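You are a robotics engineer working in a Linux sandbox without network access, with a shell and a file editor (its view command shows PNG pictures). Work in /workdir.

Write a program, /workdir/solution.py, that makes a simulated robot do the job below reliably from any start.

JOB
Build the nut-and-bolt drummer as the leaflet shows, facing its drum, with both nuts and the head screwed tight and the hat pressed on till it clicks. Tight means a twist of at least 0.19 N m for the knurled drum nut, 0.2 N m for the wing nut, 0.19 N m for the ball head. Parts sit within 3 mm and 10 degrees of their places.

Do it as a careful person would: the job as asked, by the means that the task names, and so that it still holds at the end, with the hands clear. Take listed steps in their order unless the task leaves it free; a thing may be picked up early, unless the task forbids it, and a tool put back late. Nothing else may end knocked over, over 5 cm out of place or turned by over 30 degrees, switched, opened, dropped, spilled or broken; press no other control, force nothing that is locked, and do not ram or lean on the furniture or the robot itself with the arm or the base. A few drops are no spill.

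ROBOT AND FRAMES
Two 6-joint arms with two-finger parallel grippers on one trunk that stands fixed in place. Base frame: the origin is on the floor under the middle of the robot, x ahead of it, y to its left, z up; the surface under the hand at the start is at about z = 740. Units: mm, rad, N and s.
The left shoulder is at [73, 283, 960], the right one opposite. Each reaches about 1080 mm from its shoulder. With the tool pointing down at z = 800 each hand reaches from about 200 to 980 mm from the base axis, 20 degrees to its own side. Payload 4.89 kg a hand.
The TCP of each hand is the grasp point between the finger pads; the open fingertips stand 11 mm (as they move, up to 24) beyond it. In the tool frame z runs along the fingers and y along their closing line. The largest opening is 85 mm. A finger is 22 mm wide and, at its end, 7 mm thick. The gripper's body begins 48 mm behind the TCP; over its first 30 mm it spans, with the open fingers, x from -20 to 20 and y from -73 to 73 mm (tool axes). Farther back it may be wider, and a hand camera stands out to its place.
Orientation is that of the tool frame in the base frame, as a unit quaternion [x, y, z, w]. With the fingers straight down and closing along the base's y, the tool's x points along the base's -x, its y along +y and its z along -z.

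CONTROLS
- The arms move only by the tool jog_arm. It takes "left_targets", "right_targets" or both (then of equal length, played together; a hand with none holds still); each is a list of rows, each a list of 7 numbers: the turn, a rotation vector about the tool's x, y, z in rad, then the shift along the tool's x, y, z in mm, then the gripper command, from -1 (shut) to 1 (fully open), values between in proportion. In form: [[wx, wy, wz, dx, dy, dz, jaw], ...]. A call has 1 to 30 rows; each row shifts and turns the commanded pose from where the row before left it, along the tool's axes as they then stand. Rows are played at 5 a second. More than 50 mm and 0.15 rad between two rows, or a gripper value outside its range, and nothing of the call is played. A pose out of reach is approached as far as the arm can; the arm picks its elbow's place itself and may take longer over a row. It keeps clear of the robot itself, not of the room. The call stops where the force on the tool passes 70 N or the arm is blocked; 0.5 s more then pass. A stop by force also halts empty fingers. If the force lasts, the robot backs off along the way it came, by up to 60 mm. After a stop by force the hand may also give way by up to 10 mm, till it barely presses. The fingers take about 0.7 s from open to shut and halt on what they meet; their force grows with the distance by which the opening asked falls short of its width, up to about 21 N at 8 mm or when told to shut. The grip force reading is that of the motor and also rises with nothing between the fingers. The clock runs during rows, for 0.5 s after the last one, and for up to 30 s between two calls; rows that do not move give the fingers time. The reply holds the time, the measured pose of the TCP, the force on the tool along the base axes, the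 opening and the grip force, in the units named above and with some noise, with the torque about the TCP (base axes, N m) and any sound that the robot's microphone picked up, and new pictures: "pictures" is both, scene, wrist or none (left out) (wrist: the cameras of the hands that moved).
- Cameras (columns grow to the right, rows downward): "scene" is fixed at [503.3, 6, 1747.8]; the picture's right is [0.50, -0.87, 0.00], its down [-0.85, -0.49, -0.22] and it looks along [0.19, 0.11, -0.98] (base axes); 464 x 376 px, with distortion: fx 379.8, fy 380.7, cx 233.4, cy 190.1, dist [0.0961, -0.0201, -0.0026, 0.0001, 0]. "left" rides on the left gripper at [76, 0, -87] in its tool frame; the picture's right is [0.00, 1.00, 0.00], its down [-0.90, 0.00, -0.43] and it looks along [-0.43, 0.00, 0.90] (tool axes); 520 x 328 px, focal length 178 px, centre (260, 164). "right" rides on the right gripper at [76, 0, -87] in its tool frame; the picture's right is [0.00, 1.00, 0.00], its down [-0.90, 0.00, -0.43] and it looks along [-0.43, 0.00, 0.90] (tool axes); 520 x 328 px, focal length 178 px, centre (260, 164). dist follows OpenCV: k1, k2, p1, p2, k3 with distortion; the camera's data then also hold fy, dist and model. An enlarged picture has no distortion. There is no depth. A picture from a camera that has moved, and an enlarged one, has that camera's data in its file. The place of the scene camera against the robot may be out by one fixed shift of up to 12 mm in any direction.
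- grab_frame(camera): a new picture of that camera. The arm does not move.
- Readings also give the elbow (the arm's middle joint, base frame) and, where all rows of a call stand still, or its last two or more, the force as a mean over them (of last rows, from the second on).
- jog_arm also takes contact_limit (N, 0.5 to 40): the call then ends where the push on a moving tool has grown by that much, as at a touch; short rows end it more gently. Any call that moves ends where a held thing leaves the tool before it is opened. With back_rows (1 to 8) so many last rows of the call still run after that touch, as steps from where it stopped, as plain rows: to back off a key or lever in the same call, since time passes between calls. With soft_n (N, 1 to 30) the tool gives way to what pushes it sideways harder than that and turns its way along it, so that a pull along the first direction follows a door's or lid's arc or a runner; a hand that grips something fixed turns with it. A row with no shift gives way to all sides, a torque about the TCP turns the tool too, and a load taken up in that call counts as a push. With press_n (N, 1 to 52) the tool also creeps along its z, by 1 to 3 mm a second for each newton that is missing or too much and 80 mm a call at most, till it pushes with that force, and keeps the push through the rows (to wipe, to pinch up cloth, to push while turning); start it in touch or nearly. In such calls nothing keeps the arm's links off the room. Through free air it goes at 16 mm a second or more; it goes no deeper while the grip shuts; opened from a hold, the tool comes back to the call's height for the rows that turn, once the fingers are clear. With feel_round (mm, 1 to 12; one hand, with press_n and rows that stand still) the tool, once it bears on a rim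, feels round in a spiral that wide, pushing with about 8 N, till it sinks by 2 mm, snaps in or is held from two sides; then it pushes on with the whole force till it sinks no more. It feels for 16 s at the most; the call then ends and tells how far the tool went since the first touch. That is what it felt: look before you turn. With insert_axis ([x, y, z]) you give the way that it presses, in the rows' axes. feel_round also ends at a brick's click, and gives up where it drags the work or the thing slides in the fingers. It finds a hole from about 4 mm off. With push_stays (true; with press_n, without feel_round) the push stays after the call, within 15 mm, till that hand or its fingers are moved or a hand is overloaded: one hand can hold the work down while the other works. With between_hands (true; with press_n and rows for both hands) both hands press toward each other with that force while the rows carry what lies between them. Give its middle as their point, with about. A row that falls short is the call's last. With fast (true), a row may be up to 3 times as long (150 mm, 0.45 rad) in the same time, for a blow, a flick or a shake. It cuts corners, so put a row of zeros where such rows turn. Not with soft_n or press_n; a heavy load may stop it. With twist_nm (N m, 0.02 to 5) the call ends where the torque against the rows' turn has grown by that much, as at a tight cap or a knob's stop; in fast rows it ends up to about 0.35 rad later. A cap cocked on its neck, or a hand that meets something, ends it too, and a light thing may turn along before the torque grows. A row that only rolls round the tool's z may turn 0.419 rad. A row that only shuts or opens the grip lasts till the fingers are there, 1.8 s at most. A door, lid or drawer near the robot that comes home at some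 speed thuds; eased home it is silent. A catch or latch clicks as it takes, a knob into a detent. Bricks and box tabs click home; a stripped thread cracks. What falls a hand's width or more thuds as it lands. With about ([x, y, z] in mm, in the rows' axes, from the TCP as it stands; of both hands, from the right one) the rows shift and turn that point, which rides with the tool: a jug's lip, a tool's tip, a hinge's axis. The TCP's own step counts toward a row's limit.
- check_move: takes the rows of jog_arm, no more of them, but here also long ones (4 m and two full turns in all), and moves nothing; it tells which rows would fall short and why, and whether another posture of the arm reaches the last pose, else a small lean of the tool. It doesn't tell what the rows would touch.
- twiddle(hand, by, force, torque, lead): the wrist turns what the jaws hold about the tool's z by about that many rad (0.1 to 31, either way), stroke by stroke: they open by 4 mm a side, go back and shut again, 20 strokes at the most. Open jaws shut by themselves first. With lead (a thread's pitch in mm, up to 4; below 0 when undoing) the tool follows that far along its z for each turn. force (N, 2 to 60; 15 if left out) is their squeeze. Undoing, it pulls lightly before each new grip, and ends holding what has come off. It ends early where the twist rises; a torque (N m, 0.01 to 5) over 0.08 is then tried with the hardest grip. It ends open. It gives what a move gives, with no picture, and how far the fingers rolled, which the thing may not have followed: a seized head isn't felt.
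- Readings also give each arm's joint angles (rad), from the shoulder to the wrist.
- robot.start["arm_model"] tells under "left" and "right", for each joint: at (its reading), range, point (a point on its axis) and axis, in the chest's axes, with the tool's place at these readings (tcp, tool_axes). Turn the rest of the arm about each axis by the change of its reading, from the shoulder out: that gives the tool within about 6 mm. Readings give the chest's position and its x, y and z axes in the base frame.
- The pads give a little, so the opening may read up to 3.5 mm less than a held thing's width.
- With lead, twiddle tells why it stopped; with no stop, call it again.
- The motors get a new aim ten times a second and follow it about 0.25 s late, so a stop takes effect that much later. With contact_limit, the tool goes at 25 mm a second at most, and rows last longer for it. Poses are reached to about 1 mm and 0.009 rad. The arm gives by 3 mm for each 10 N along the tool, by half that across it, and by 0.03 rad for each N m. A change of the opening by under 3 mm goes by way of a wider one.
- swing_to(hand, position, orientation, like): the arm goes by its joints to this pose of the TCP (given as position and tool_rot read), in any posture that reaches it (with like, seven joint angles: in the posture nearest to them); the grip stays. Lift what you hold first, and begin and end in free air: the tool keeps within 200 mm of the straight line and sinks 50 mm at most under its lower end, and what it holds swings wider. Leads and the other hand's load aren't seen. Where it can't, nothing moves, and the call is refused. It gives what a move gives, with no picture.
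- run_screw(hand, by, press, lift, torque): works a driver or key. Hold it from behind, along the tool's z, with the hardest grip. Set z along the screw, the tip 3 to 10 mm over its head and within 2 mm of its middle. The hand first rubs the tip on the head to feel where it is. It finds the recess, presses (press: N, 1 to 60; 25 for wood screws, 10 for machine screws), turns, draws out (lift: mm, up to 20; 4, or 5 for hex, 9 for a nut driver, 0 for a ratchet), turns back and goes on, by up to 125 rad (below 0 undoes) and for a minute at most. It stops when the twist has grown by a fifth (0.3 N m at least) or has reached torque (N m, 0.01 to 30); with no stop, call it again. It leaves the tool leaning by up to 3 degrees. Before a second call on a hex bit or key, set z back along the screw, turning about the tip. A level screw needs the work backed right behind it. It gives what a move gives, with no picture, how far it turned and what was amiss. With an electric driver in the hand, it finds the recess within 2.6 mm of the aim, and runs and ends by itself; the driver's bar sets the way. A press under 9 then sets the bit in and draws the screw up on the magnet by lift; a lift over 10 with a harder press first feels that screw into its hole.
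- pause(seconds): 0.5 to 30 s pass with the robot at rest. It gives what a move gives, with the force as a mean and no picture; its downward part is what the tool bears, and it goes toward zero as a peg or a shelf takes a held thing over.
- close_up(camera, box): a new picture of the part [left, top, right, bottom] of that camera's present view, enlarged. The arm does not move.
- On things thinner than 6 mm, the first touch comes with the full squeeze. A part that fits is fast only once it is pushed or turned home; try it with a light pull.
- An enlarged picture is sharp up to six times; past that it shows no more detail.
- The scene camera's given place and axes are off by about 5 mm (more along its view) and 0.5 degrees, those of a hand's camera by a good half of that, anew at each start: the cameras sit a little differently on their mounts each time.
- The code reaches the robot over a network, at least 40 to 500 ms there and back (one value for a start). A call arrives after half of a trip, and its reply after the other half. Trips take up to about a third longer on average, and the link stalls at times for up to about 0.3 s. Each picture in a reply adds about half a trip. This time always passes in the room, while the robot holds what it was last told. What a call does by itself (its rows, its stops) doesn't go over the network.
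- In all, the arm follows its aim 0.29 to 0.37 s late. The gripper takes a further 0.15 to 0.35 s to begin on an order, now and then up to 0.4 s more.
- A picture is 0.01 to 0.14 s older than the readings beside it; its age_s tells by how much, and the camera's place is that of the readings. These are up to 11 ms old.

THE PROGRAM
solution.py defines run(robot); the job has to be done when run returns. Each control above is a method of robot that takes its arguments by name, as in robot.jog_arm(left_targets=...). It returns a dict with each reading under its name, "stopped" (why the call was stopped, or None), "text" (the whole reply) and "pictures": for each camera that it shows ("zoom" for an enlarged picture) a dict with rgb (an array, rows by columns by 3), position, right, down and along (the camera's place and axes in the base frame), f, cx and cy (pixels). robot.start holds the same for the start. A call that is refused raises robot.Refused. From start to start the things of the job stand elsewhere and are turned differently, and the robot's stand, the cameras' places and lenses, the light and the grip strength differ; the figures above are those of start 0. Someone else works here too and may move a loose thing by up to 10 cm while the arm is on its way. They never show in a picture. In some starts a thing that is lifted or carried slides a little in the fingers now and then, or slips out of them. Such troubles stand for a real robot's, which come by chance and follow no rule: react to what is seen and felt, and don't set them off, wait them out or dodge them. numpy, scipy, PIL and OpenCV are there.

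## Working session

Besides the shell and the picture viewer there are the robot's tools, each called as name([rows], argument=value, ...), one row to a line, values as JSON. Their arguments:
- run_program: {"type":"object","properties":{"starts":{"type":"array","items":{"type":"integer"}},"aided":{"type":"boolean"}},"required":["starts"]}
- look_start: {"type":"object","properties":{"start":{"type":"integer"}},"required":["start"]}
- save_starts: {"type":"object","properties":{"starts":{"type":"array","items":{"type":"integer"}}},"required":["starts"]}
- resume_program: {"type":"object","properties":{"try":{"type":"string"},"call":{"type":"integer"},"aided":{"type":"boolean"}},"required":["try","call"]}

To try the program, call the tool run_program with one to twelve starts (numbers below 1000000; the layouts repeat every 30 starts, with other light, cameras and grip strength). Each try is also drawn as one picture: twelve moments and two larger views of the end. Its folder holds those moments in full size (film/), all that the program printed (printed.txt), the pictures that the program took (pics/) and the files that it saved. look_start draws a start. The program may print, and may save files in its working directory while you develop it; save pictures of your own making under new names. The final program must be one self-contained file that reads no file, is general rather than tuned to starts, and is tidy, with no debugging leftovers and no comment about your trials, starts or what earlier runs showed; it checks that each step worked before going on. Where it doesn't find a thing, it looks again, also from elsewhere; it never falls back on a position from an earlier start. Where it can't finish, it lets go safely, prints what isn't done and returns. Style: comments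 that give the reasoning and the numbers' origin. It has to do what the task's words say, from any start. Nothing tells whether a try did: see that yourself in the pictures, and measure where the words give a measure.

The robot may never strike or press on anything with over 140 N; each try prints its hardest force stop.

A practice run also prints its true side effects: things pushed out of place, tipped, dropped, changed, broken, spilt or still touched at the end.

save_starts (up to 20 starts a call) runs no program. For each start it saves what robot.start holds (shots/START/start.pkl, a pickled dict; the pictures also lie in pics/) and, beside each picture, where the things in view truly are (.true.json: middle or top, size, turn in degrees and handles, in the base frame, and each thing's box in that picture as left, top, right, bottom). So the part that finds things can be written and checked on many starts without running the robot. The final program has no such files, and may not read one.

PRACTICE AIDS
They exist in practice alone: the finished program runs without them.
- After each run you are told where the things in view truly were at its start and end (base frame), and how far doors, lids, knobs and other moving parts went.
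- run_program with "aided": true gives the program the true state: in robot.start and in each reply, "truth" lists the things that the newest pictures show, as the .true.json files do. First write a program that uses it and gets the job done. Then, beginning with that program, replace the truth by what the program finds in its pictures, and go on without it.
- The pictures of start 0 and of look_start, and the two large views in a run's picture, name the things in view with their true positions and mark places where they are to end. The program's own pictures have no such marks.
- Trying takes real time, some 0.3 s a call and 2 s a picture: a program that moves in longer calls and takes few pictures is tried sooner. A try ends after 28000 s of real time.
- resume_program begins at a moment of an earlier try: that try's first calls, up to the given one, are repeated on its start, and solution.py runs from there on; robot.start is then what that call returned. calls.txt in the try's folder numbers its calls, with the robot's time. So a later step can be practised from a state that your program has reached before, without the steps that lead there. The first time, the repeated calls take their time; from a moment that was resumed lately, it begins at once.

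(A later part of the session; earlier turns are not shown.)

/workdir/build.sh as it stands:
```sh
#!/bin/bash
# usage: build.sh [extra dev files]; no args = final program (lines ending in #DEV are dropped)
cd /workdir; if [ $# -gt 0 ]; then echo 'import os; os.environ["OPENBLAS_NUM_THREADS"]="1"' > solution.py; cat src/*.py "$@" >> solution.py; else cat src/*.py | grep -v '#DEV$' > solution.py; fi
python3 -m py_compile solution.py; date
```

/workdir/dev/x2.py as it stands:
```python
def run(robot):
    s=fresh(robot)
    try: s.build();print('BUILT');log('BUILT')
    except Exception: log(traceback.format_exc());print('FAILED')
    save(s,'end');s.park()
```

```bash
cd /workdir && cat src/i_handle.py src/j_build.py
```

```text
# ----------------------------------------------------------------------------
# Taking a part to its post.
# ----------------------------------------------------------------------------

TOUCH = 4.0         # N that count as a touch: well over the force noise of 0.6 N
PUSH = 10.0         # N: twice the drag of a part along its post, and half what moves it in the fingers
FAST = 2.0          # N of pull: twice the heaviest part's weight, and half of what begins to tip the base
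SNAP_FORCES = (15, 25, 38)      # N: from a light push up to the most that contact_limit allows
GIVE = 0.3          # mm by which the arm gives for each newton along the tool
PITCH = 1.0         # mm a turn: the posts are M6
ROLL = 2.8          # rad that the wrist rolls either way from the middle of its range of 3.05
SNUG = 0.11         # N m at which a nut no longer runs freely: four times the torque noise


class Handling:
    """One go at a part: it is picked up, and put on its post or set down to be taken anew."""

    def __init__(self, scout, part, plan):
        self.scout, self.arm, self.bench = scout, scout.arm, scout.bench
        self.part, self.plan = part, plan
        self.lying = self.bench.loose[part]
        self.hold = plan.hold
        goal = inverse(self.bench.base) @ plan.goal
        self.yaw, self.end = np.arctan2(goal[1, 0], goal[0, 0]), goal[2, 3] - part.seat

    @property
    def held(self):
        """The pose of the part in the hand."""
        return self.arm.pose @ inverse(self.hold)

    @property
    def in_hand(self):
        """Whether something still keeps the fingers apart."""
        return self.arm.opening > self.arm.aim + 3

    @property
    def offset(self):
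        """Where the part in the hand is, from its seat."""
        return apply(inverse(self.bench.base @ seat_pose(self.part)), self.held[:3, 3])

    def at(self, height):
        """The tool's pose that has the part on its post, so high over its seat."""
        return self.bench.base @ seat_pose(self.part, self.yaw) @ shift(height * Z) @ self.hold

    def perform(self):
        try:
            self.pick()
            if self.plan.final:
                self.mount()
            else:
                self.set_down(self.plan.goal)
        finally:
            self.let_go()

    def check_grip(self):
        # The pads give, so that the opening reads up to 3.5 mm less than the width.
        if not -4.5 < self.arm.opening - self.plan.width < 3:
            raise Mishap(f"the fingers are {self.arm.opening:.0f} mm apart, not {self.plan.width:.0f}")

    def pick(self):
        arm, part, T = self.arm, self.part, self.lying
        self.bench.tried.append((T @ self.hold, self.plan.width))
        arm.travel(T @ self.hold @ shift(-BACK_OFF * Z), self.bench.relief(), self.plan.opening)
        # Someone may have moved it while the hand was on its way.
        views = self.scout.look_at(part, T)
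        seen = fit(part.shape, T, views, prior=(T, stiffness(1 * DEG, 0.4)))
        log('last look', views[0].file, round(support(part.shape, seen, views), 2), part.middle(seen) - part.middle(T)) #DEV
        if support(part.shape, seen, views) < FAINT:
            raise Mishap("it no longer lies where it was measured")
        grasp = shift(part.middle(seen) - part.middle(T)) @ T @ self.hold
        above = shift(SCRAPE * self.plan.scrapes * Z) @ grasp
        if arm.go(above, 4, contact_limit=TOUCH) and apply(inverse(above), arm.pose[:3, 3])[2] < -2.5:
            raise Mishap("the fingers met something on their way in")
        if self.plan.scrapes:
            arm.go(shift(-2.5 * Z) @ grasp, 0.6, contact_limit=TOUCH)
        arm.grip(max(0, self.plan.width - 10))      # 8 mm short gives the full force
        # The pads centre the part between them; the other ways it stays where it lay.
        self.hold = self.hold @ shift(apply(inverse(grasp), arm.pose[:3, 3]) * (1, 0, 1))
        # If it has turned between them, the hold may still do to take it to a roomier spot.
        turned = not self.plan.final and arm.opening < self.plan.width - 4
        if turned:
            arm.grip(0)
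            if arm.opening > 4:
                self.plan.width = arm.opening
        self.check_grip()
        if arm.go(shift(20 * Z) @ arm.commanded, 5, rest=4, contact_limit=PUSH) or arm.force[2] < -FAST:
            self.check_grip()
            arm.go(above, 4, contact_limit=PUSH)
            raise Mishap("it is caught on something")
        self.check_grip()
        arm.load = apply(inverse(self.hold), part.cloud)
        del self.bench.loose[part]
        if turned:
            raise Mishap("it has turned in the fingers")

    def see_held(self):
        """Measure how the part sits in the fingers, where it may slide and swivel between the pads."""
        self.check_grip()
        shape, T = self.part.shape, self.held
        views = self.scout.look_at(self.part, T)
        axes = np.kron(np.eye(2), self.arm.pose[:3, :3])
        prior = (T, axes @ stiffness(np.array([0.3, 1.5, 1]) * DEG, np.array([1, 0.3, 0.5])) @ axes.T)
        starts = [T, shake(shape, T, views, 3), shake(shape, shake(shape, T, views, 8), views, 2),
                  *(shake(shape, shift(-Z * slid) @ T, views, 3) for slid in np.arange(4, SAG, 4))]
        options = [fit(shape, start, views, prior=prior) for start in starts]
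        # The farther a pose is from the last one, the more clearly it has to match better.
        scores = [support(shape, option, views) - 0.03 * min(k, 3) for k, option in enumerate(options)]
        seen = options[np.argmax(scores)]
        log('held', views[0].file, np.round(scores, 2), 'tool shift', (self.part.middle(seen) - self.part.middle(T)) @ self.arm.pose[:3, :3], 'turn', rotvec_of(seen @ inverse(T)) @ self.arm.pose[:3, :3] / DEG) #DEV
        show(views[0], [(shape, seen)]) #DEV
        if max(scores) < FAINT:
            raise Mishap("it has shifted too far in the fingers")
        self.hold = inverse(seen) @ self.arm.pose
        self.arm.load = apply(inverse(self.hold), self.part.cloud)

    def hover(self, height, tries=0):
        """Line the bore up with the post; after two tries, the aim goes round it in a spiral."""
        self.see_held()
        self.scout.track_base(self.scout.look_at_base(self.part, self.held))
        wanted = shift(0.35 * np.sqrt(max(0, tries - 1)) * heading(2.4 * tries)) @ self.at(height)
        self.arm.go(wanted, 3, rest=1, contact_limit=PUSH)
        self.arm.centre(wanted, apply(inverse(self.hold), self.part.mouth * Z), 0.3)
        log('hover', tries, self.offset, rotvec_of(inverse(self.bench.base @ seat_pose(self.part, self.yaw)) @ self.held) / DEG) #DEV

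    def lower(self, height, step, force):
        """Go straight down or up to this height over the seat, unless it takes more than the force."""
        return self.arm.go(shift((height - self.offset[2]) * Z) @ self.arm.commanded, step, rest=1, contact_limit=force)

    def mount(self):
        arm, part, relief = self.arm, self.part, self.bench.relief()
        if part.twist:      # wind the wrist back as far as still leaves the camera on the open side
            self.yaw += arm.roll(self.at(0)) + 1.2
        arm.travel(self.at(part.reach + part.mouth + SAG + 2), relief)
        self.see_held()
        while not arm.fits(self.at(self.end + 1), relief, (self.plan.width, self.plan.opening), roomy=False):
            self.end += 1
            if self.end > part.reach - 4:
                raise Mishap("as it now sits in the fingers, they are in the way")
        arm.go(self.at(part.reach + 3), 4, rest=1, contact_limit=TOUCH)
        if part.twist or part.snaps:
            for tries in range(5):
                self.hover(part.reach + 2, tries)
                # Nothing is lifted off before it has proved loose, or the base might come along.
                if (self.catch_thread() if part.twist else self.press()) or self.holds_fast():
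                    return
                self.lower(part.reach + 3, 3, PUSH)
            raise Mishap("it doesn't catch on its post")
        for gate in (part.reach, SHOULDER - part.seat)[:1 + (part.post == FIGURE)]:
            self.pass_gate(gate)
        # Stopped short, it is on its post all the same, and is pushed home afterwards.
        for _ in range(3):
            if not arm.go(self.at(self.end), 3.5, rest=1, contact_limit=1.8 * PUSH):
                break
            log('slide stopped', self.offset, arm.force) #DEV
            self.hover(self.offset[2] + 1.5)
        log('slid to', self.offset, self.end, arm.force) #DEV

    def pass_gate(self, gate):
        """Get the bore over the post's tip or its square shoulder, which it meets at this height.

        The play is only 0.4 mm a side there, so it may take some light pecks.
        """
        for tries in range(14):
            self.hover(gate + 2, tries)
            self.lower(max(self.end, gate - 5), 1.5, PUSH)
            log('peck', round(gate, 1), self.offset, self.arm.force) #DEV
            if self.offset[2] < gate - 2.5:
                self.see_held()     # it may only have swivelled in the fingers
                if self.offset[2] < gate - 2.5:
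                    return
            self.lower(gate + 2, 3, PUSH)
        if not self.holds_fast():
            self.lower(self.part.reach + 3, 3, PUSH)
        raise Mishap("it won't go down its post")

    def catch_thread(self):
        """Set the part on its thread, give it the first turn and try it with a light pull."""
        arm = self.arm
        self.lower(self.part.reach - 5, 1, TOUCH)
        axis, start, stroke = self.held[:3, 3], arm.commanded, ROLL - arm.roll(arm.pose)
        helix = [shift(-Z * a * PITCH / (2 * np.pi)) @ turn_about(axis, -Z * a) @ start
                 for a in np.linspace(0, stroke, int(stroke / 0.13) + 2)]
        crossed = arm.play(helix, 4, twist_nm=1.5 * SNUG)
        log('first turn', crossed, self.offset, arm.force); tru(self.scout, self.part.name) #DEV
        self.check_grip()
        if not crossed and self.holds_fast():
            return True
        done = np.argmin([np.linalg.norm(rotvec_of(T @ inverse(arm.pose))) for T in helix])
        arm.play(helix[done::-1])
        return False

    def holds_fast(self):
        """Try the part with a light pull, raised by about 3 N at a time."""
        arm, low = self.arm, self.arm.commanded
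        for lift in (1.5, 3, 4.5):
            arm.go(shift(lift * Z) @ low, 0.9, rest=4)
            log('pull', lift, self.offset, arm.force) #DEV
            if arm.force[2] < -FAST:
                arm.go(low, 0.9, rest=0)
                return True
        return False

    def press(self):
        """Push the part onto its peg, ever harder, till it is heard to click."""
        for force in SNAP_FORCES:
            self.lower(-1 - GIVE * force, 1, force)
            log('press', force, self.offset, self.arm.force, self.arm.clicked) #DEV
            if self.arm.clicked:
                return True
            self.see_held()
            if self.offset[2] > self.part.reach - 1.5:      # it bears on the peg's rim
                break
        return False

    def set_down(self, goal):
        arm = self.arm
        arm.travel(shift(20 * Z) @ goal @ self.hold, self.bench.relief())
        with suppress(Mishap):      # however it sits in the fingers, it has to be put down
            self.see_held()
        arm.go(shift(8 * Z) @ goal @ self.hold, 4, rest=0, contact_limit=TOUCH) \
            or arm.go(shift(-6 * Z) @ goal @ self.hold, 1.5, contact_limit=TOUCH)
        log('set down', (self.held - goal)[:3, 3], arm.force) #DEV
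        self.bench.loose[self.part], arm.load = self.held, None

    def put_aside(self):
        """Set the part down the way up that it lay: on a free spot, where it came from, or right below."""
        arm, bench, part, relief = self.arm, self.bench, self.part, self.bench.relief()
        spot = spot_for(arm, relief, free_spots(bench, relief, part, self.lying), part, self.lying[2, :3],
                        self.plan.hold, (self.plan.width, self.plan.opening))
        for goal in (spot, self.lying):
            if goal is not None and self.in_hand:
                with suppress(Mishap):
                    return self.set_down(goal)
        if self.in_hand:
            arm.go(shift(-Z * (relief.gap(apply(self.held, part.cloud)) + 3)) @ arm.commanded, 4, contact_limit=TOUCH)
            bench.loose[part] = self.held

    def let_go(self):
        """Empty the hand without dropping the part, and note where the part should be."""
        arm, bench, part = self.arm, self.bench, self.part
        if arm.load is not None:
            if np.hypot(*self.offset[:2]) < 5 and (self.offset[2] < part.reach or not self.in_hand):
                T = inverse(bench.base) @ self.held
                bench.built[part] = seat_pose(part, np.arctan2(T[1, 0], T[0, 0])) \
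                    @ shift(Z * min(self.offset[2], part.reach) * bool(part.twist))
            else:
                self.put_aside()
        if arm.aim != OPEN:
            arm.grip(self.plan.opening)
            arm.load = None
            arm.go(arm.commanded @ shift(-BACK_OFF * Z), 8, rest=0)


# ----------------------------------------------------------------------------
# The job, step by step.
# ----------------------------------------------------------------------------

ATTEMPTS = 12       # goes at one part, those that only turn it over included
SEATED = 1.6        # mm over its seat: half the job's 3 mm, and three times the error of the measurement


class Builder(Scout):

    def __init__(self, robot):
        super().__init__(robot)
        self.to_do = list(self.parts)

    def build(self):
        self.get_bearings()
        for _ in range(2):      # a part that was overlooked could be knocked by the hands
            if len(self.bench.loose) < len(self.parts):
                self.survey()
        while self.to_do:
            save(self, str(12 - len(self.to_do))); TAG[0] = self.to_do[0].name #DEV
            findings = self.install(self.to_do[0])
            print(f"{self.to_do.pop(0).name}: in place ({findings})")

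    def install(self, part):
        """Put one part in its place, and return what shows that it is there."""
        for arm in self.arms:
            arm.clicked = False
        for attempt in range(ATTEMPTS):
            try:
                if part not in self.bench.built:
                    plan = self.prepare(part, change_hands=attempt % 4 == 3)
                    if not (plan.scrapes and part.thin and self.shove_to_edge(part)):
                        Handling(self, part, plan).perform()
                if part in self.bench.built:
                    return self.finish(part)
            except Mishap as mishap:
                print(f"{part.name}: {mishap}; looking again")
                log('MISHAP', part.name, mishap) #DEV
        raise Trouble(f"the {part.name} could not be put in place")

    def prepare(self, part, change_hands):
        """Find the part, bring the handier arm to it and plan the grasp."""
        bench, near = self.bench, self.arm.pose[:3, 3]
        least = LIKELY
        # The search starts nearby, then covers the bench: from above, and aslant from either side.
        for search, lean in enumerate((Z, Z, heading(230 * DEG, 22 * DEG), heading(130 * DEG, 22 * DEG), None)):
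            if part in bench.loose:
                near = part.middle(bench.loose[part])
                plans = [(plan.cost + (-1 if change_hands else 0.5) * (arm is not self.arm), arm.side, arm)
                         for arm in self.arms if (plan := plan_grasp(arm, bench, part))]
                if self.inspect(part, min(plans)[2] if plans else None, least):
                    break
            if lean is None:
                raise Trouble(f"the {part.name} is nowhere to be seen")
            if search == 2:     # it may have been taken for another part, or lie in poor light
                bench.loose.clear()
                least = (LIKELY + FAINT) / 2
            self.survey(None if search else near, lean, least)
        plan = plan_grasp(self.arm, bench, part)
        if plan is None:
            raise Mishap(f"the {self.arm.side} hand can't get hold of it")
        log('plan', self.arm.side, round(plan.cost, 2), plan.width, plan.opening, 'final', plan.final, 'lean', angle((bench.loose[part] @ plan.hold)[:3, 2], -Z) // DEG, angle((plan.goal @ plan.hold)[:3, 2], -Z) // DEG, 'tip', apply(plan.hold, Z * fingertip(plan.width)), 'goal', plan.goal[:3, 3]) #DEV
        return plan

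    def shove_to_edge(self, part):
        """Push a part that is too flat to pinch till it leans on the mat's edge; False if there is no way."""
        arm, bench, opening = self.arm, self.bench, 20
        relief, lying, radius = bench.relief(but=part), bench.loose[part], part.shape.radius
        start = np.r_[lying[:2, 3], bench.floor(lying[:3, 3])]
        # With its middle 14 mm past the edge it still leans, and a finger fits beside the mat.
        ends = apply(bench.mat, lattice((-MAT[0] / 2 - 14, MAT[0] / 2 + 14), np.arange(-270, 271, 20), [0]))
        ends = sorted(ends[relief.height(ends, 40) < start[2] + 1], key=lambda end: np.linalg.norm(end - start))
        for end, flip in itertools.product(ends, (0, np.pi)):
            way = end - start
            # The two fingers go side by side like a fork, so that the part can't swerve.
            behind = start - unit(way) * (np.sqrt(radius ** 2 - opening ** 2 / 4) + 11)
            T = shift(behind + Z * (fingertip(opening) + 1)) @ turn(Z * (np.arctan2(way[1], way[0]) + flip)) @ DOWN
            first, last = shift(-5 * unit(way)) @ T, shift(way) @ T
            if all(arm.fits(T, relief, (opening,)) for T in [first, *arm.line(first, last, 5)]) \
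                    and all(relief.gap(apply(T, part.cloud)) > -2.5 for T in arm.line(lying, shift(way) @ lying, 5)):
                arm.travel(shift(BACK_OFF * Z) @ first, bench.relief(), opening)
                arm.go(first, 4, contact_limit=TOUCH)
                arm.go(last, 4, press_n=TOUCH)
                log('shoved', (arm.pose - last)[:3, 3], arm.force) #DEV
                arm.go(shift(BACK_OFF * Z - 8 * unit(way)) @ last, 4)
                bench.loose[part] = shift(way - 4 * Z) @ lying
                return True
        return False

    def finish(self, part):
        """Bring a part that is on its post home, see that it sits right, and return the findings."""
        bench, height = self.bench, self.find_on_post(part)
        if part.twist:
            twist, height = self.screw(part), self.find_on_post(part)
            if height > 3:
                raise Trouble(f"the {part.name} has seized {height:.1f} mm short of its seat")
            return f"{height:+.1f} mm from its seat, tight at {twist:.2f} N m"
        for force in SNAP_FORCES if part.snaps else (PUSH, 2 * PUSH):
            if not (self.arm.clicked if part.snaps else height < SEATED):
                height = min(self.push_home(part, force), self.find_on_post(part))
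        T = bench.built[part]
        askew = max(angle(T[:3, 2], Z), angle(T[:3, 0], X) * (len(part.yaws) == 1))
        findings = f"{height:+.1f} mm from its seat, {askew / DEG:.0f} degrees askew"
        if height > 2.5 or askew > 9 * DEG:     # the job's limits, less the error of the measurement
            bench.loose[part] = bench.base @ bench.built.pop(part)
            raise Mishap(f"it sits {findings}")
        if part.snaps and not self.arm.clicked:
            raise Trouble(f"the {part.name} doesn't click")
        return findings + ", clicked" * part.snaps

    def push_home(self, part, force):
        """Press a part that hangs on its post down, with a fingertip on either side of the post.

        Returns the height over its seat at which the fingers felt it.
        """
        arm, bench = self.arm, self.bench
        opening = 13 if part.post == FIGURE else 10
        top = part.cloud[np.hypot(*part.cloud[:, :2].T) < opening / 2 + 7, 2].max()
        tips = shift(Z * (top + fingertip(opening))) @ DOWN
        clear = shift(Z * (bench.built[part][2, 3] - part.seat + 5))
        relief = bench.relief()
        for T in sorted((bench.base @ seat_pose(part, k * np.pi / 2) @ tips for k in range(4)), key=awkwardness):
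            if arm.fits(clear @ T, relief, (opening,)):
                arm.travel(shift(Z * (part.reach + part.mouth + 12)) @ T, relief, opening)
                touched = arm.go(clear @ T, 5, rest=0, contact_limit=PUSH) \
                    or arm.go(shift(-(2 + GIVE * force) * Z) @ T, 1.5, contact_limit=force)
                log('pushed', (arm.pose - T)[:3, 3], arm.force) #DEV
                return (arm.pose - T)[2, 3] if touched else np.inf
        return np.inf

    def screw(self, part):
        """Run the part down its thread in strokes of the wrist, tighten it and return the twist it bore."""
        arm, bench = self.arm, self.bench
        frame, width, length, *_ = part.pinches[0]
        # The fingertips reach 8 mm past the line of touch, but stay 2.5 mm over the part's underside.
        hold = frame @ shift(Z * (max(2.5 - frame[2, 3], -length / 2 - 8) + fingertip(width))) @ DOWN
        clear = 2 * np.hypot(*part.cloud[:, :2].T).max() + 8
        seen = bench.built[part]
        height, yaw = seen[2, 3] - part.seat, np.arctan2(seen[1, 0], seen[0, 0])
        home = (bench.base @ seat_pose(part))[:3, 3]
        snug, proofs, extra = False, 0, 0.1     # the extra twist covers the noise of its reading
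        for stroke in range(30):    # 7 turns of thread, half a turn a stroke at the least, and as many to spare
            nut = bench.base @ bench.built[part]
            # The wing nut can only be taken between its wings, so every half turn.
            back = (arm.roll(bench.base @ seat_pose(part, yaw) @ hold) + ROLL) % (2 * np.pi)
            hold = hold @ turn(-Z * (back // np.pi * np.pi if part.fold else back))
            grasp = seat_pose(part, yaw) @ shift(Z * max(0, height)) @ hold
            if stroke:
                arm.spin(arm.roll(bench.base @ grasp) - arm.roll(arm.commanded), 0.41)
            else:
                arm.travel(shift(BACK_OFF * Z) @ bench.base @ grasp, bench.relief(), clear)
            self.track_base(self.look_at_base(part, nut))
            # Each grip draws the loose base along a little; aiming toward where it stood keeps it there.
            astray = (bench.base @ seat_pose(part))[:3, 3] - home
            if arm.go(shift(-astray.clip(-0.6, 0.6)) @ bench.base @ grasp, 4, rest=0, contact_limit=PUSH):
                raise Mishap("the fingers met something on their way in")
            start = arm.roll(arm.pose)
            near = height * 2 * np.pi / PITCH < ROLL - start + 6    # this stroke ends within a turn of the seat
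            arm.grip(0 if snug or near else width - 5)
            if not -4.5 < arm.opening - width < 4:
                arm.grip(clear)
                raise Mishap("the fingers don't find it on its post")
            # The stop comes 0.3 s late, so the strokes get slower toward the seat.
            if snug:
                stopped = arm.spin(1.2, 0.04, rest=0, twist_nm=part.twist + extra)
            else:
                stopped = arm.spin(ROLL - start, 0.13 if near else 0.41, rest=0, twist_nm=SNUG)
            turned = arm.roll(arm.pose) - start
            height, yaw = height - turned * PITCH / (2 * np.pi), yaw - turned
            bench.built[part] = seat_pose(part, yaw) @ shift(Z * max(0, height))
            log('stroke', round(turned, 2), round(height, 2), bool(stopped), arm.torque, astray[:2]) #DEV
            arm.grip(clear)
            proofs += bool(snug and stopped)
            if proofs == 2:     # a second, fresh grip has met the full twist as well
                return part.twist + extra
            if snug and not stopped and height < 1:     # a weak grip slips from 0.26 N m on
                extra = max(0.03, extra - 0.02)
            snug = bool(stopped) or height < -1.2
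        raise Trouble(f"the {part.name} doesn't get tight")


def run(robot):
    builder = Builder(robot)
    try:
        builder.build()
        print("The drummer is built.")
    except Exception as trouble:    # whatever ended the work, the hand is still to be taken away
        print(f"Stopped: {trouble}. Not done: {', '.join(part.name for part in builder.to_do)}.")
    try:
        builder.park()
    except Trouble as trouble:
        print(f"The hand could not be taken away: {trouble}.")
```

```bash
cd /workdir && ./build.sh dev/rec.py dev/x2.py && df -h /workdir | tail -1 && free -m | head -2
```

```text
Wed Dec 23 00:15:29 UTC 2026
/dev/vda        252G  4.7G   77G   6% /
               total        used        free      shared  buff/cache   available
Mem:            3984         331        3523          13         375        3653
```

run_program(starts=[30,35,41,31,37,40])

```text
start 30: the program ran to its end; ended at 1098 s after 756 calls; force stops 0; side effects: none; picture: runs/027_start30/film.png
truly, at the start (base frame, mm): copper drum middle [843.0, -194.0, 769.0], turned -140.0 degrees; drum skin middle [670.0, -155.0, 764.0], turned -90.0 degrees; cymbal tube middle [750.0, -70.0, 786.0], turned -90.0 degrees; cymbal middle [755.0, -155.0, 765.0], turned -90.0 degrees; long stool nut middle [842.0, 74.0, 765.0], turned 140.0 degrees; leg piece middle [759.0, 214.0, 759.0], turned -176.0 degrees; body spring middle [586.0, 304.0, 759.0], turned -59.0 degrees; arm piece middle [823.0, 338.0, 757.0], turned 45.0 degrees; knurled drum nut middle [605.0, 255.0, 749.0], turned -126.0 degrees; wing nut middle [873.0, 4.0, 746.0], turned -90.0 degrees; ball head middle [728.0, 308.0, 767.0], turned 51.0 degrees; hat middle [797.0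, 139.0, 758.0], turned -144.0 degrees; folded blue t-shirt middle [720.0, -378.0, 771.0], turned -89.0 degrees; folded blue t-shirt middle [728.0, -373.0, 750.0], turned -91.0 degrees; drummer base middle [695.0, 80.0, 804.0], turned -90.0 degrees; green work mat middle [740.0, 80.0, 767.0], turned -90.0 degrees
truly, at the end (base frame, mm): copper drum middle [724.0, -15.0, 777.0], turned 116.0 degrees; drum skin middle [724.0, -15.0, 796.0], turned -150.0 degrees; cymbal tube middle [677.0, -4.0, 794.0], turned -135.0 degrees; cymbal middle [677.0, -4.0, 828.0], turned 167.0 degrees; long stool nut middle [842.0, 74.0, 765.0], turned 140.0 degrees; leg piece middle [759.0, 214.0, 759.0], turned -176.0 degrees; body spring middle [586.0, 304.0, 759.0], turned -59.0 degrees; arm piece middle [823.0, 338.0, 757.0], turned 45.0 degrees; knurled drum nut middle [724.0, -15.0, 805.0], turned 121.0 degrees; wing nut middle [677.0, -3.0, 840.0], turned -63.0 degrees; ball head middle [728.0, 308.0, 767.0], turned 51.0 degrees; hat middle [797.0, 139.0, 758.0], turned -144.0 degrees; red t-shirt middle [737.0, 547.0, 779.0], its own corners (two of the hem, then the upper outer ends) [[763.0, 486.0, 745.0], [716.0, 537.0, 745.0], [749.0, 654.0, 745.0], [778.0, 571.0, 745.0]], the middle of its top edge [756.0, 562.0, 823.0], 17% lying open; folded blue t-shirt middle [720.0, -378.0, 771.0], turned -89.0 degrees; white basket middle [725.0, 565.0, 770.0], turned -90.0 degrees; folded blue t-shirt middle [728.0, -373.0, 750.0], turned -91.0 degrees
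copper drum: in place (+0.2 mm from its seat, 0 degrees askew)
drum skin: in place (-0.0 mm from its seat, 0 degrees askew)
knurled drum nut: the base wasn't where it had stood; looking again
knurled drum nut: in place (-0.2 mm from its seat, tight at 0.29 N m)
cymbal tube: in place (+0.1 mm from its seat, 0 degrees askew)
cymbal: in place (-0.0 mm from its seat, 0 degrees askew)
wing nut: it has turned in the fingers; looking again
wing nut: the base wasn't where it had stood; looking again
FAILED

start 35: the program ran to its end; ended at 1367 s after 1011 calls; force stops 0; side effects: none; picture: runs/027_start35/film.png
truly, at the start (base frame, mm): copper drum middle [599.0, -143.0, 764.0], turned -30.0 degrees; drum skin middle [670.0, -255.0, 764.0], turned -90.0 degrees; cymbal tube middle [750.0, -170.0, 786.0], turned -90.0 degrees; cymbal middle [755.0, -255.0, 765.0], turned -90.0 degrees; long stool nut middle [793.0, 123.0, 765.0], turned 168.0 degrees; leg piece middle [848.0, 196.0, 759.0], turned 128.0 degrees; body spring middle [701.0, 153.0, 770.0], turned 142.0 degrees; arm piece middle [760.0, 213.0, 775.0], turned -90.0 degrees; knurled drum nut middle [604.0, 109.0, 752.0], turned -92.0 degrees; wing nut middle [818.0, 46.0, 760.0], turned -99.0 degrees; ball head middle [622.0, 178.0, 767.0], turned 152.0 degrees; hat middle [618.0, -62.0, 758.0], turned 170.0 degrees; drummer base middle [695.0, -20.0, 804.0], turned -90.0 degrees; folded blue t-shirt middle [720.0, -478.0, 771.0], turned -89.0 degrees; folded blue t-shirt middle [728.0, -473.0, 750.0], turned -91.0 degrees; green work mat middle [740.0, -20.0, 767.0], turned -90.0 degrees
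truly, at the end (base frame, mm): copper drum middle [690.0, -33.0, 777.0], turned -116.0 degrees; drum skin middle [691.0, -33.0, 796.0], turned -56.0 degrees; cymbal tube middle [681.0, -81.0, 794.0], turned -147.0 degrees; cymbal middle [681.0, -80.0, 828.0], turned -85.0 degrees; long stool nut middle [703.0, 32.0, 773.0], turned -161.0 degrees; leg piece middle [701.0, 18.0, 780.0], turned -101.0 degrees; body spring middle [703.0, 33.0, 818.0], turned 144.0 degrees; arm piece middle [699.0, 10.0, 827.0], turned -101.0 degrees; knurled drum nut middle [691.0, -33.0, 805.0], turned -122.0 degrees; wing nut middle [681.0, -80.0, 840.0], turned -122.0 degrees; ball head middle [704.0, 32.0, 865.0], turned 176.0 degrees; hat middle [704.0, 32.0, 882.0], turned 139.0 degrees; folded blue t-shirt middle [720.0, -478.0, 771.0], turned -89.0 degrees; red t-shirt middle [737.0, 447.0, 779.0], its own corners (two of the hem, then the upper outer ends) [[763.0, 387.0, 745.0], [716.0, 437.0, 745.0], [749.0, 554.0, 745.0], [777.0, 471.0, 745.0]], the middle of its top edge [756.0, 463.0, 823.0], 17% lying open; white basket middle [725.0, 465.0, 770.0], turned -90.0 degrees; folded blue t-shirt middle [728.0, -473.0, 750.0], turned -91.0 degrees
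copper drum: in place (-0.6 mm from its seat, 0 degrees askew)
drum skin: in place (-0.3 mm from its seat, 0 degrees askew)
knurled drum nut: in place (-0.3 mm from its seat, tight at 0.29 N m)
cymbal tube: in place (-0.0 mm from its seat, 0 degrees askew)
cymbal: in place (+0.3 mm from its seat, 0 degrees askew)
wing nut: in place (-0.4 mm from its seat, tight at 0.30 N m)
long stool nut: in place (-0.2 mm from its seat, 0 degrees askew)
leg piece: in place (+0.1 mm from its seat, 3 degrees askew)
body spring: in place (+0.5 mm from its seat, 0 degrees askew)
arm piece: in place (+0.2 mm from its seat, 6 degrees askew)
ball head: in place (-0.5 mm from its seat, tight at 0.29 N m)
hat: in place (+0.2 mm from its seat, 0 degrees askew, clicked)
BUILT

start 41: the program ran to its end; ended at 1904 s after 1147 calls; force stops 0; side effects: none; picture: runs/027_start41/film.png
truly, at the start (base frame, mm): copper drum middle [589.0, -191.0, 758.0], turned -32.0 degrees; drum skin middle [670.0, -205.0, 764.0], turned -90.0 degrees; cymbal tube middle [750.0, -120.0, 786.0], turned -90.0 degrees; cymbal middle [755.0, -205.0, 765.0], turned -90.0 degrees; long stool nut middle [777.0, -79.0, 765.0], turned 69.0 degrees; leg piece middle [599.0, 281.0, 752.0], turned -56.0 degrees; body spring middle [825.0, 341.0, 759.0], turned -176.0 degrees; arm piece middle [586.0, 104.0, 746.0], turned -106.0 degrees; knurled drum nut middle [792.0, 156.0, 758.0], turned -18.0 degrees; wing nut middle [845.0, 2.0, 760.0], turned 168.0 degrees; ball head middle [893.0, 99.0, 753.0], turned -57.0 degrees; hat middle [766.0, 17.0, 758.0], turned -43.0 degrees; folded blue t-shirt middle [720.0, -428.0, 771.0], turned -89.0 degrees; folded blue t-shirt middle [728.0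, -423.0, 750.0], turned -91.0 degrees; red t-shirt middle [737.0, 497.0, 779.0], its own corners (two of the hem, then the upper outer ends) [[763.0, 436.0, 745.0], [716.0, 487.0, 745.0], [749.0, 604.0, 745.0], [778.0, 521.0, 745.0]], the middle of its top edge [756.0, 512.0, 823.0], 17% lying open; white basket middle [725.0, 515.0, 770.0], turned -90.0 degrees
truly, at the end (base frame, mm): copper drum middle [692.0, 18.0, 777.0], turned 5.0 degrees; drum skin middle [692.0, 18.0, 796.0], turned -55.0 degrees; cymbal tube middle [687.0, -29.0, 794.0], turned -143.0 degrees; cymbal middle [687.0, -29.0, 828.0], turned -98.0 degrees; long stool nut middle [702.0, 84.0, 773.0], turned 82.0 degrees; leg piece middle [700.0, 70.0, 780.0], turned -98.0 degrees; body spring middle [702.0, 85.0, 818.0], turned -110.0 degrees; arm piece middle [699.0, 62.0, 827.0], turned -97.0 degrees; knurled drum nut middle [693.0, 18.0, 805.0], turned 1.0 degrees; wing nut middle [686.0, -29.0, 840.0], turned -170.0 degrees; ball head middle [702.0, 85.0, 865.0], turned 65.0 degrees; hat middle [702.0, 85.0, 882.0], turned -37.0 degrees; folded blue t-shirt middle [720.0, -428.0, 771.0], turned -89.0 degrees; red t-shirt middle [737.0, 497.0, 779.0], its own corners (two of the hem, then the upper outer ends) [[763.0, 436.0, 745.0], [716.0, 487.0, 745.0], [749.0, 604.0, 745.0], [778.0, 521.0, 745.0]], the middle of its top edge [756.0, 512.0, 823.0], 17% lying open; white basket middle [725.0, 515.0, 770.0], turned -90.0 degrees; folded blue t-shirt middle [728.0, -423.0, 750.0], turned -91.0 degrees
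copper drum: in place (+0.1 mm from its seat, 0 degrees askew)
drum skin: in place (-0.1 mm from its seat, 0 degrees askew)
knurled drum nut: in place (-0.3 mm from its seat, tight at 0.29 N m)
cymbal tube: in place (+0.1 mm from its seat, 0 degrees askew)
cymbal: in place (+0.6 mm from its seat, 1 degrees askew)
wing nut: in place (-0.2 mm from its seat, tight at 0.30 N m)
long stool nut: in place (+0.3 mm from its seat, 0 degrees askew)
leg piece: in place (+0.4 mm from its seat, 2 degrees askew)
body spring: in place (-0.1 mm from its seat, 0 degrees askew)
arm piece: in place (+0.3 mm from its seat, 5 degrees askew)
ball head: in place (-0.1 mm from its seat, tight at 0.29 N m)
hat: in place (+0.7 mm from its seat, 0 degrees askew, clicked)
BUILT

start 31: the program ran to its end; ended at 1653 s after 1103 calls; force stops 0; side effects: none; picture: runs/027_start31/film.png
truly, at the start (base frame, mm): copper drum middle [534.0, 101.0, 758.0], turned 36.0 degrees; drum skin middle [620.0, -155.0, 764.0], turned -90.0 degrees; cymbal tube middle [700.0, -70.0, 786.0], turned -90.0 degrees; cymbal middle [705.0, -155.0, 765.0], turned -90.0 degrees; long stool nut middle [662.0, 360.0, 765.0], turned 131.0 degrees; leg piece middle [740.0, -1.0, 759.0], turned -60.0 degrees; body spring middle [582.0, 184.0, 770.0], turned -31.0 degrees; arm piece middle [793.0, 284.0, 756.0], turned 69.0 degrees; knurled drum nut middle [532.0, 167.0, 747.0], turned -106.0 degrees; wing nut middle [760.0, 211.0, 760.0], turned 179.0 degrees; ball head middle [781.0, 140.0, 767.0], turned -132.0 degrees; hat middle [806.0, 83.0, 758.0], turned 45.0 degrees; folded blue t-shirt middle [670.0, -378.0, 771.0], turned -89.0 degrees; drummer base middle [645.0, 80.0, 804.0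], turned -90.0 degrees; folded blue t-shirt middle [678.0, -373.0, 750.0], turned -91.0 degrees; green work mat middle [690.0, 80.0, 767.0], turned -90.0 degrees
truly, at the end (base frame, mm): copper drum middle [646.0, 70.0, 777.0], turned -9.0 degrees; drum skin middle [646.0, 71.0, 796.0], turned -135.0 degrees; cymbal tube middle [646.0, 23.0, 794.0], turned -29.0 degrees; cymbal middle [646.0, 23.0, 828.0], turned -90.0 degrees; long stool nut middle [646.0, 137.0, 773.0], turned 150.0 degrees; leg piece middle [646.0, 123.0, 780.0], turned -90.0 degrees; body spring middle [645.0, 137.0, 818.0], turned -34.0 degrees; arm piece middle [645.0, 115.0, 827.0], turned -92.0 degrees; knurled drum nut middle [646.0, 71.0, 805.0], turned -27.0 degrees; wing nut middle [646.0, 23.0, 840.0], turned -160.0 degrees; ball head middle [646.0, 138.0, 865.0], turned -103.0 degrees; hat middle [646.0, 138.0, 882.0], turned -90.0 degrees; red t-shirt middle [687.0, 547.0, 779.0], its own corners (two of the hem, then the upper outer ends) [[713.0, 486.0, 745.0], [666.0, 537.0, 745.0], [699.0, 654.0, 745.0], [728.0, 571.0, 745.0]], the middle of its top edge [706.0, 562.0, 823.0], 17% lying open; folded blue t-shirt middle [670.0, -378.0, 771.0], turned -89.0 degrees; white basket middle [675.0, 565.0, 770.0], turned -90.0 degrees; folded blue t-shirt middle [678.0, -373.0, 750.0], turned -91.0 degrees
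copper drum: in place (+0.1 mm from its seat, 0 degrees askew)
drum skin: in place (+0.1 mm from its seat, 0 degrees askew)
knurled drum nut: in place (-0.0 mm from its seat, tight at 0.29 N m)
cymbal tube: in place (-0.2 mm from its seat, 0 degrees askew)
cymbal: in place (+0.4 mm from its seat, 1 degrees askew)
wing nut: in place (-0.0 mm from its seat, tight at 0.30 N m)
long stool nut: in place (+0.5 mm from its seat, 0 degrees askew)
leg piece: in place (+0.2 mm from its seat, 3 degrees askew)
body spring: in place (+0.4 mm from its seat, 0 degrees askew)
arm piece: in place (+0.6 mm from its seat, 5 degrees askew)
ball head: in place (+0.4 mm from its seat, tight at 0.29 N m)
hat: the left hand was stopped in row 9 (left hand): the held thing left the tool; looking again
hat: the left hand was stopped in row 8 (left hand): the held thing left the tool; looking again
hat: the left hand was stopped in row 8 (left hand): the held thing left the tool; looking again
hat: in place (+0.6 mm from its seat, 0 degrees askew, clicked)
BUILT

start 37: the program ran to its end; ended at 1661 s after 1187 calls; force stops 0; side effects: none; picture: runs/027_start37/film.png
truly, at the start (base frame, mm): copper drum middle [690.0, -75.0, 769.0], turned 101.0 degrees; drum skin middle [520.0, -155.0, 764.0], turned -90.0 degrees; cymbal tube middle [600.0, -70.0, 786.0], turned -90.0 degrees; cymbal middle [605.0, -155.0, 765.0], turned -90.0 degrees; long stool nut middle [492.0, 312.0, 765.0], turned -36.0 degrees; leg piece middle [442.0, 149.0, 751.0], turned 87.0 degrees; body spring middle [696.0, 178.0, 770.0], turned -168.0 degrees; arm piece middle [579.0, 253.0, 757.0], turned 75.0 degrees; knurled drum nut middle [698.0, -195.0, 758.0], turned 2.0 degrees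; wing nut middle [625.0, 10.0, 760.0], turned -112.0 degrees; ball head middle [683.0, 350.0, 767.0], turned 174.0 degrees; hat middle [663.0, -144.0, 758.0], turned 78.0 degrees; folded blue t-shirt middle [570.0, -378.0, 771.0], turned -89.0 degrees; drummer leaflet middle [858.0, 110.0, 873.0], turned -92.0 degrees; teal t-shirt middle [808.0, -386.0, 779.0], its own corners (two of the hem, then the upper outer ends) [[782.0, -326.0, 745.0], [829.0, -376.0, 745.0], [796.0, -493.0, 745.0], [768.0, -411.0, 745.0]], the middle of its top edge [789.0, -402.0, 823.0], 17% lying open; folded blue t-shirt middle [578.0, -373.0, 750.0], turned -91.0 degrees
truly, at the end (base frame, mm): copper drum middle [566.0, 59.0, 777.0], turned 53.0 degrees; drum skin middle [567.0, 58.0, 796.0], turned -148.0 degrees; cymbal tube middle [561.0, 11.0, 794.0], turned -50.0 degrees; cymbal middle [561.0, 11.0, 828.0], turned -56.0 degrees; long stool nut middle [573.0, 125.0, 773.0], turned -35.0 degrees; leg piece middle [571.0, 110.0, 780.0], turned -95.0 degrees; body spring middle [573.0, 125.0, 818.0], turned -150.0 degrees; arm piece middle [571.0, 102.0, 827.0], turned -94.0 degrees; knurled drum nut middle [566.0, 58.0, 805.0], turned 22.0 degrees; wing nut middle [561.0, 10.0, 840.0], turned 54.0 degrees; ball head middle [573.0, 125.0, 865.0], turned -159.0 degrees; hat middle [573.0, 125.0, 882.0], turned 85.0 degrees; red t-shirt middle [587.0, 547.0, 779.0], its own corners (two of the hem, then the upper outer ends) [[613.0, 486.0, 745.0], [566.0, 537.0, 745.0], [599.0, 654.0, 745.0], [627.0, 571.0, 745.0]], the middle of its top edge [606.0, 563.0, 823.0], 17% lying open; folded blue t-shirt middle [570.0, -378.0, 771.0], turned -89.0 degrees; white basket middle [575.0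, 565.0, 770.0], turned -90.0 degrees; folded blue t-shirt middle [578.0, -373.0, 750.0], turned -91.0 degrees
copper drum: in place (+0.0 mm from its seat, 0 degrees askew)
drum skin: in place (-0.0 mm from its seat, 0 degrees askew)
knurled drum nut: in place (-0.1 mm from its seat, tight at 0.29 N m)
cymbal tube: in place (-0.2 mm from its seat, 0 degrees askew)
cymbal: it is caught on something; looking again
cymbal: in place (+0.3 mm from its seat, 0 degrees askew)
wing nut: it doesn't catch on its post; looking again
wing nut: in place (-0.5 mm from its seat, tight at 0.30 N m)
long stool nut: in place (-0.4 mm from its seat, 0 degrees askew)
leg piece: in place (-0.2 mm from its seat, 2 degrees askew)
body spring: in place (+0.0 mm from its seat, 1 degrees askew)
arm piece: in place (-0.1 mm from its seat, 5 degrees askew)
ball head: in place (-0.1 mm from its seat, tight at 0.29 N m)
hat: in place (+0.6 mm from its seat, 1 degrees askew, clicked)
BUILT

start 40: the program ran to its end; ended at 2008 s after 1224 calls; force stops 0; side effects: none; picture: runs/027_start40/film.png
truly, at the start (base frame, mm): copper drum middle [629.0, -16.0, 758.0], turned -120.0 degrees; drum skin middle [720.0, -155.0, 764.0], turned -90.0 degrees; cymbal tube middle [800.0, -70.0, 786.0], turned -90.0 degrees; cymbal middle [805.0, -155.0, 765.0], turned -90.0 degrees; long stool nut middle [865.0, 374.0, 765.0], turned -119.0 degrees; leg piece middle [643.0, 113.0, 753.0], turned 180.0 degrees; body spring middle [821.0, 176.0, 770.0], turned 178.0 degrees; arm piece middle [802.0, 278.0, 757.0], turned -8.0 degrees; knurled drum nut middle [669.0, -124.0, 758.0], turned -28.0 degrees; wing nut middle [909.0, -6.0, 760.0], turned 36.0 degrees; ball head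 middle [910.0, 55.0, 767.0], turned -24.0 degrees; hat middle [720.0, -47.0, 758.0], turned -175.0 degrees; drummer base middle [745.0, 80.0, 804.0], turned -90.0 degrees; green work mat middle [790.0, 80.0, 767.0], turned -90.0 degrees; folded blue t-shirt middle [770.0, -378.0, 771.0], turned -89.0 degrees
truly, at the end (base frame, mm): copper drum middle [745.0, 66.0, 777.0], turned -78.0 degrees; drum skin middle [745.0, 66.0, 796.0], turned -48.0 degrees; cymbal tube middle [743.0, 19.0, 794.0], turned -33.0 degrees; cymbal middle [743.0, 19.0, 828.0], turned -92.0 degrees; long stool nut middle [749.0, 134.0, 773.0], turned -93.0 degrees; leg piece middle [747.0, 119.0, 780.0], turned -93.0 degrees; body spring middle [748.0, 134.0, 818.0], turned 166.0 degrees; arm piece middle [747.0, 111.0, 827.0], turned -93.0 degrees; knurled drum nut middle [745.0, 67.0, 805.0], turned -2.0 degrees; wing nut middle [743.0, 19.0, 840.0], turned 19.0 degrees; ball head middle [748.0, 134.0, 865.0], turned -7.0 degrees; hat middle [748.0, 134.0, 882.0], turned 147.0 degrees; red t-shirt middle [787.0, 547.0, 779.0], its own corners (two of the hem, then the upper outer ends) [[813.0, 486.0, 745.0], [766.0, 537.0, 745.0], [799.0, 654.0, 745.0], [828.0, 571.0, 745.0]], the middle of its top edge [806.0, 562.0, 823.0], 17% lying open; folded blue t-shirt middle [770.0, -378.0, 771.0], turned -89.0 degrees
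copper drum: in place (-0.9 mm from its seat, 0 degrees askew)
drum skin: in place (-0.5 mm from its seat, 0 degrees askew)
knurled drum nut: in place (-0.6 mm from its seat, tight at 0.29 N m)
cymbal tube: in place (-0.9 mm from its seat, 0 degrees askew)
cymbal: in place (-0.3 mm from its seat, 0 degrees askew)
wing nut: in place (-0.9 mm from its seat, tight at 0.30 N m)
long stool nut: in place (-0.8 mm from its seat, 0 degrees askew)
leg piece: in place (-0.4 mm from its seat, 3 degrees askew)
body spring: in place (+0.1 mm from its seat, 1 degrees askew)
arm piece: in place (-0.5 mm from its seat, 6 degrees askew)
ball head: in place (-0.6 mm from its seat, tight at 0.29 N m)
hat: in place (+0.0 mm from its seat, 0 degrees askew, clicked)
BUILT
```

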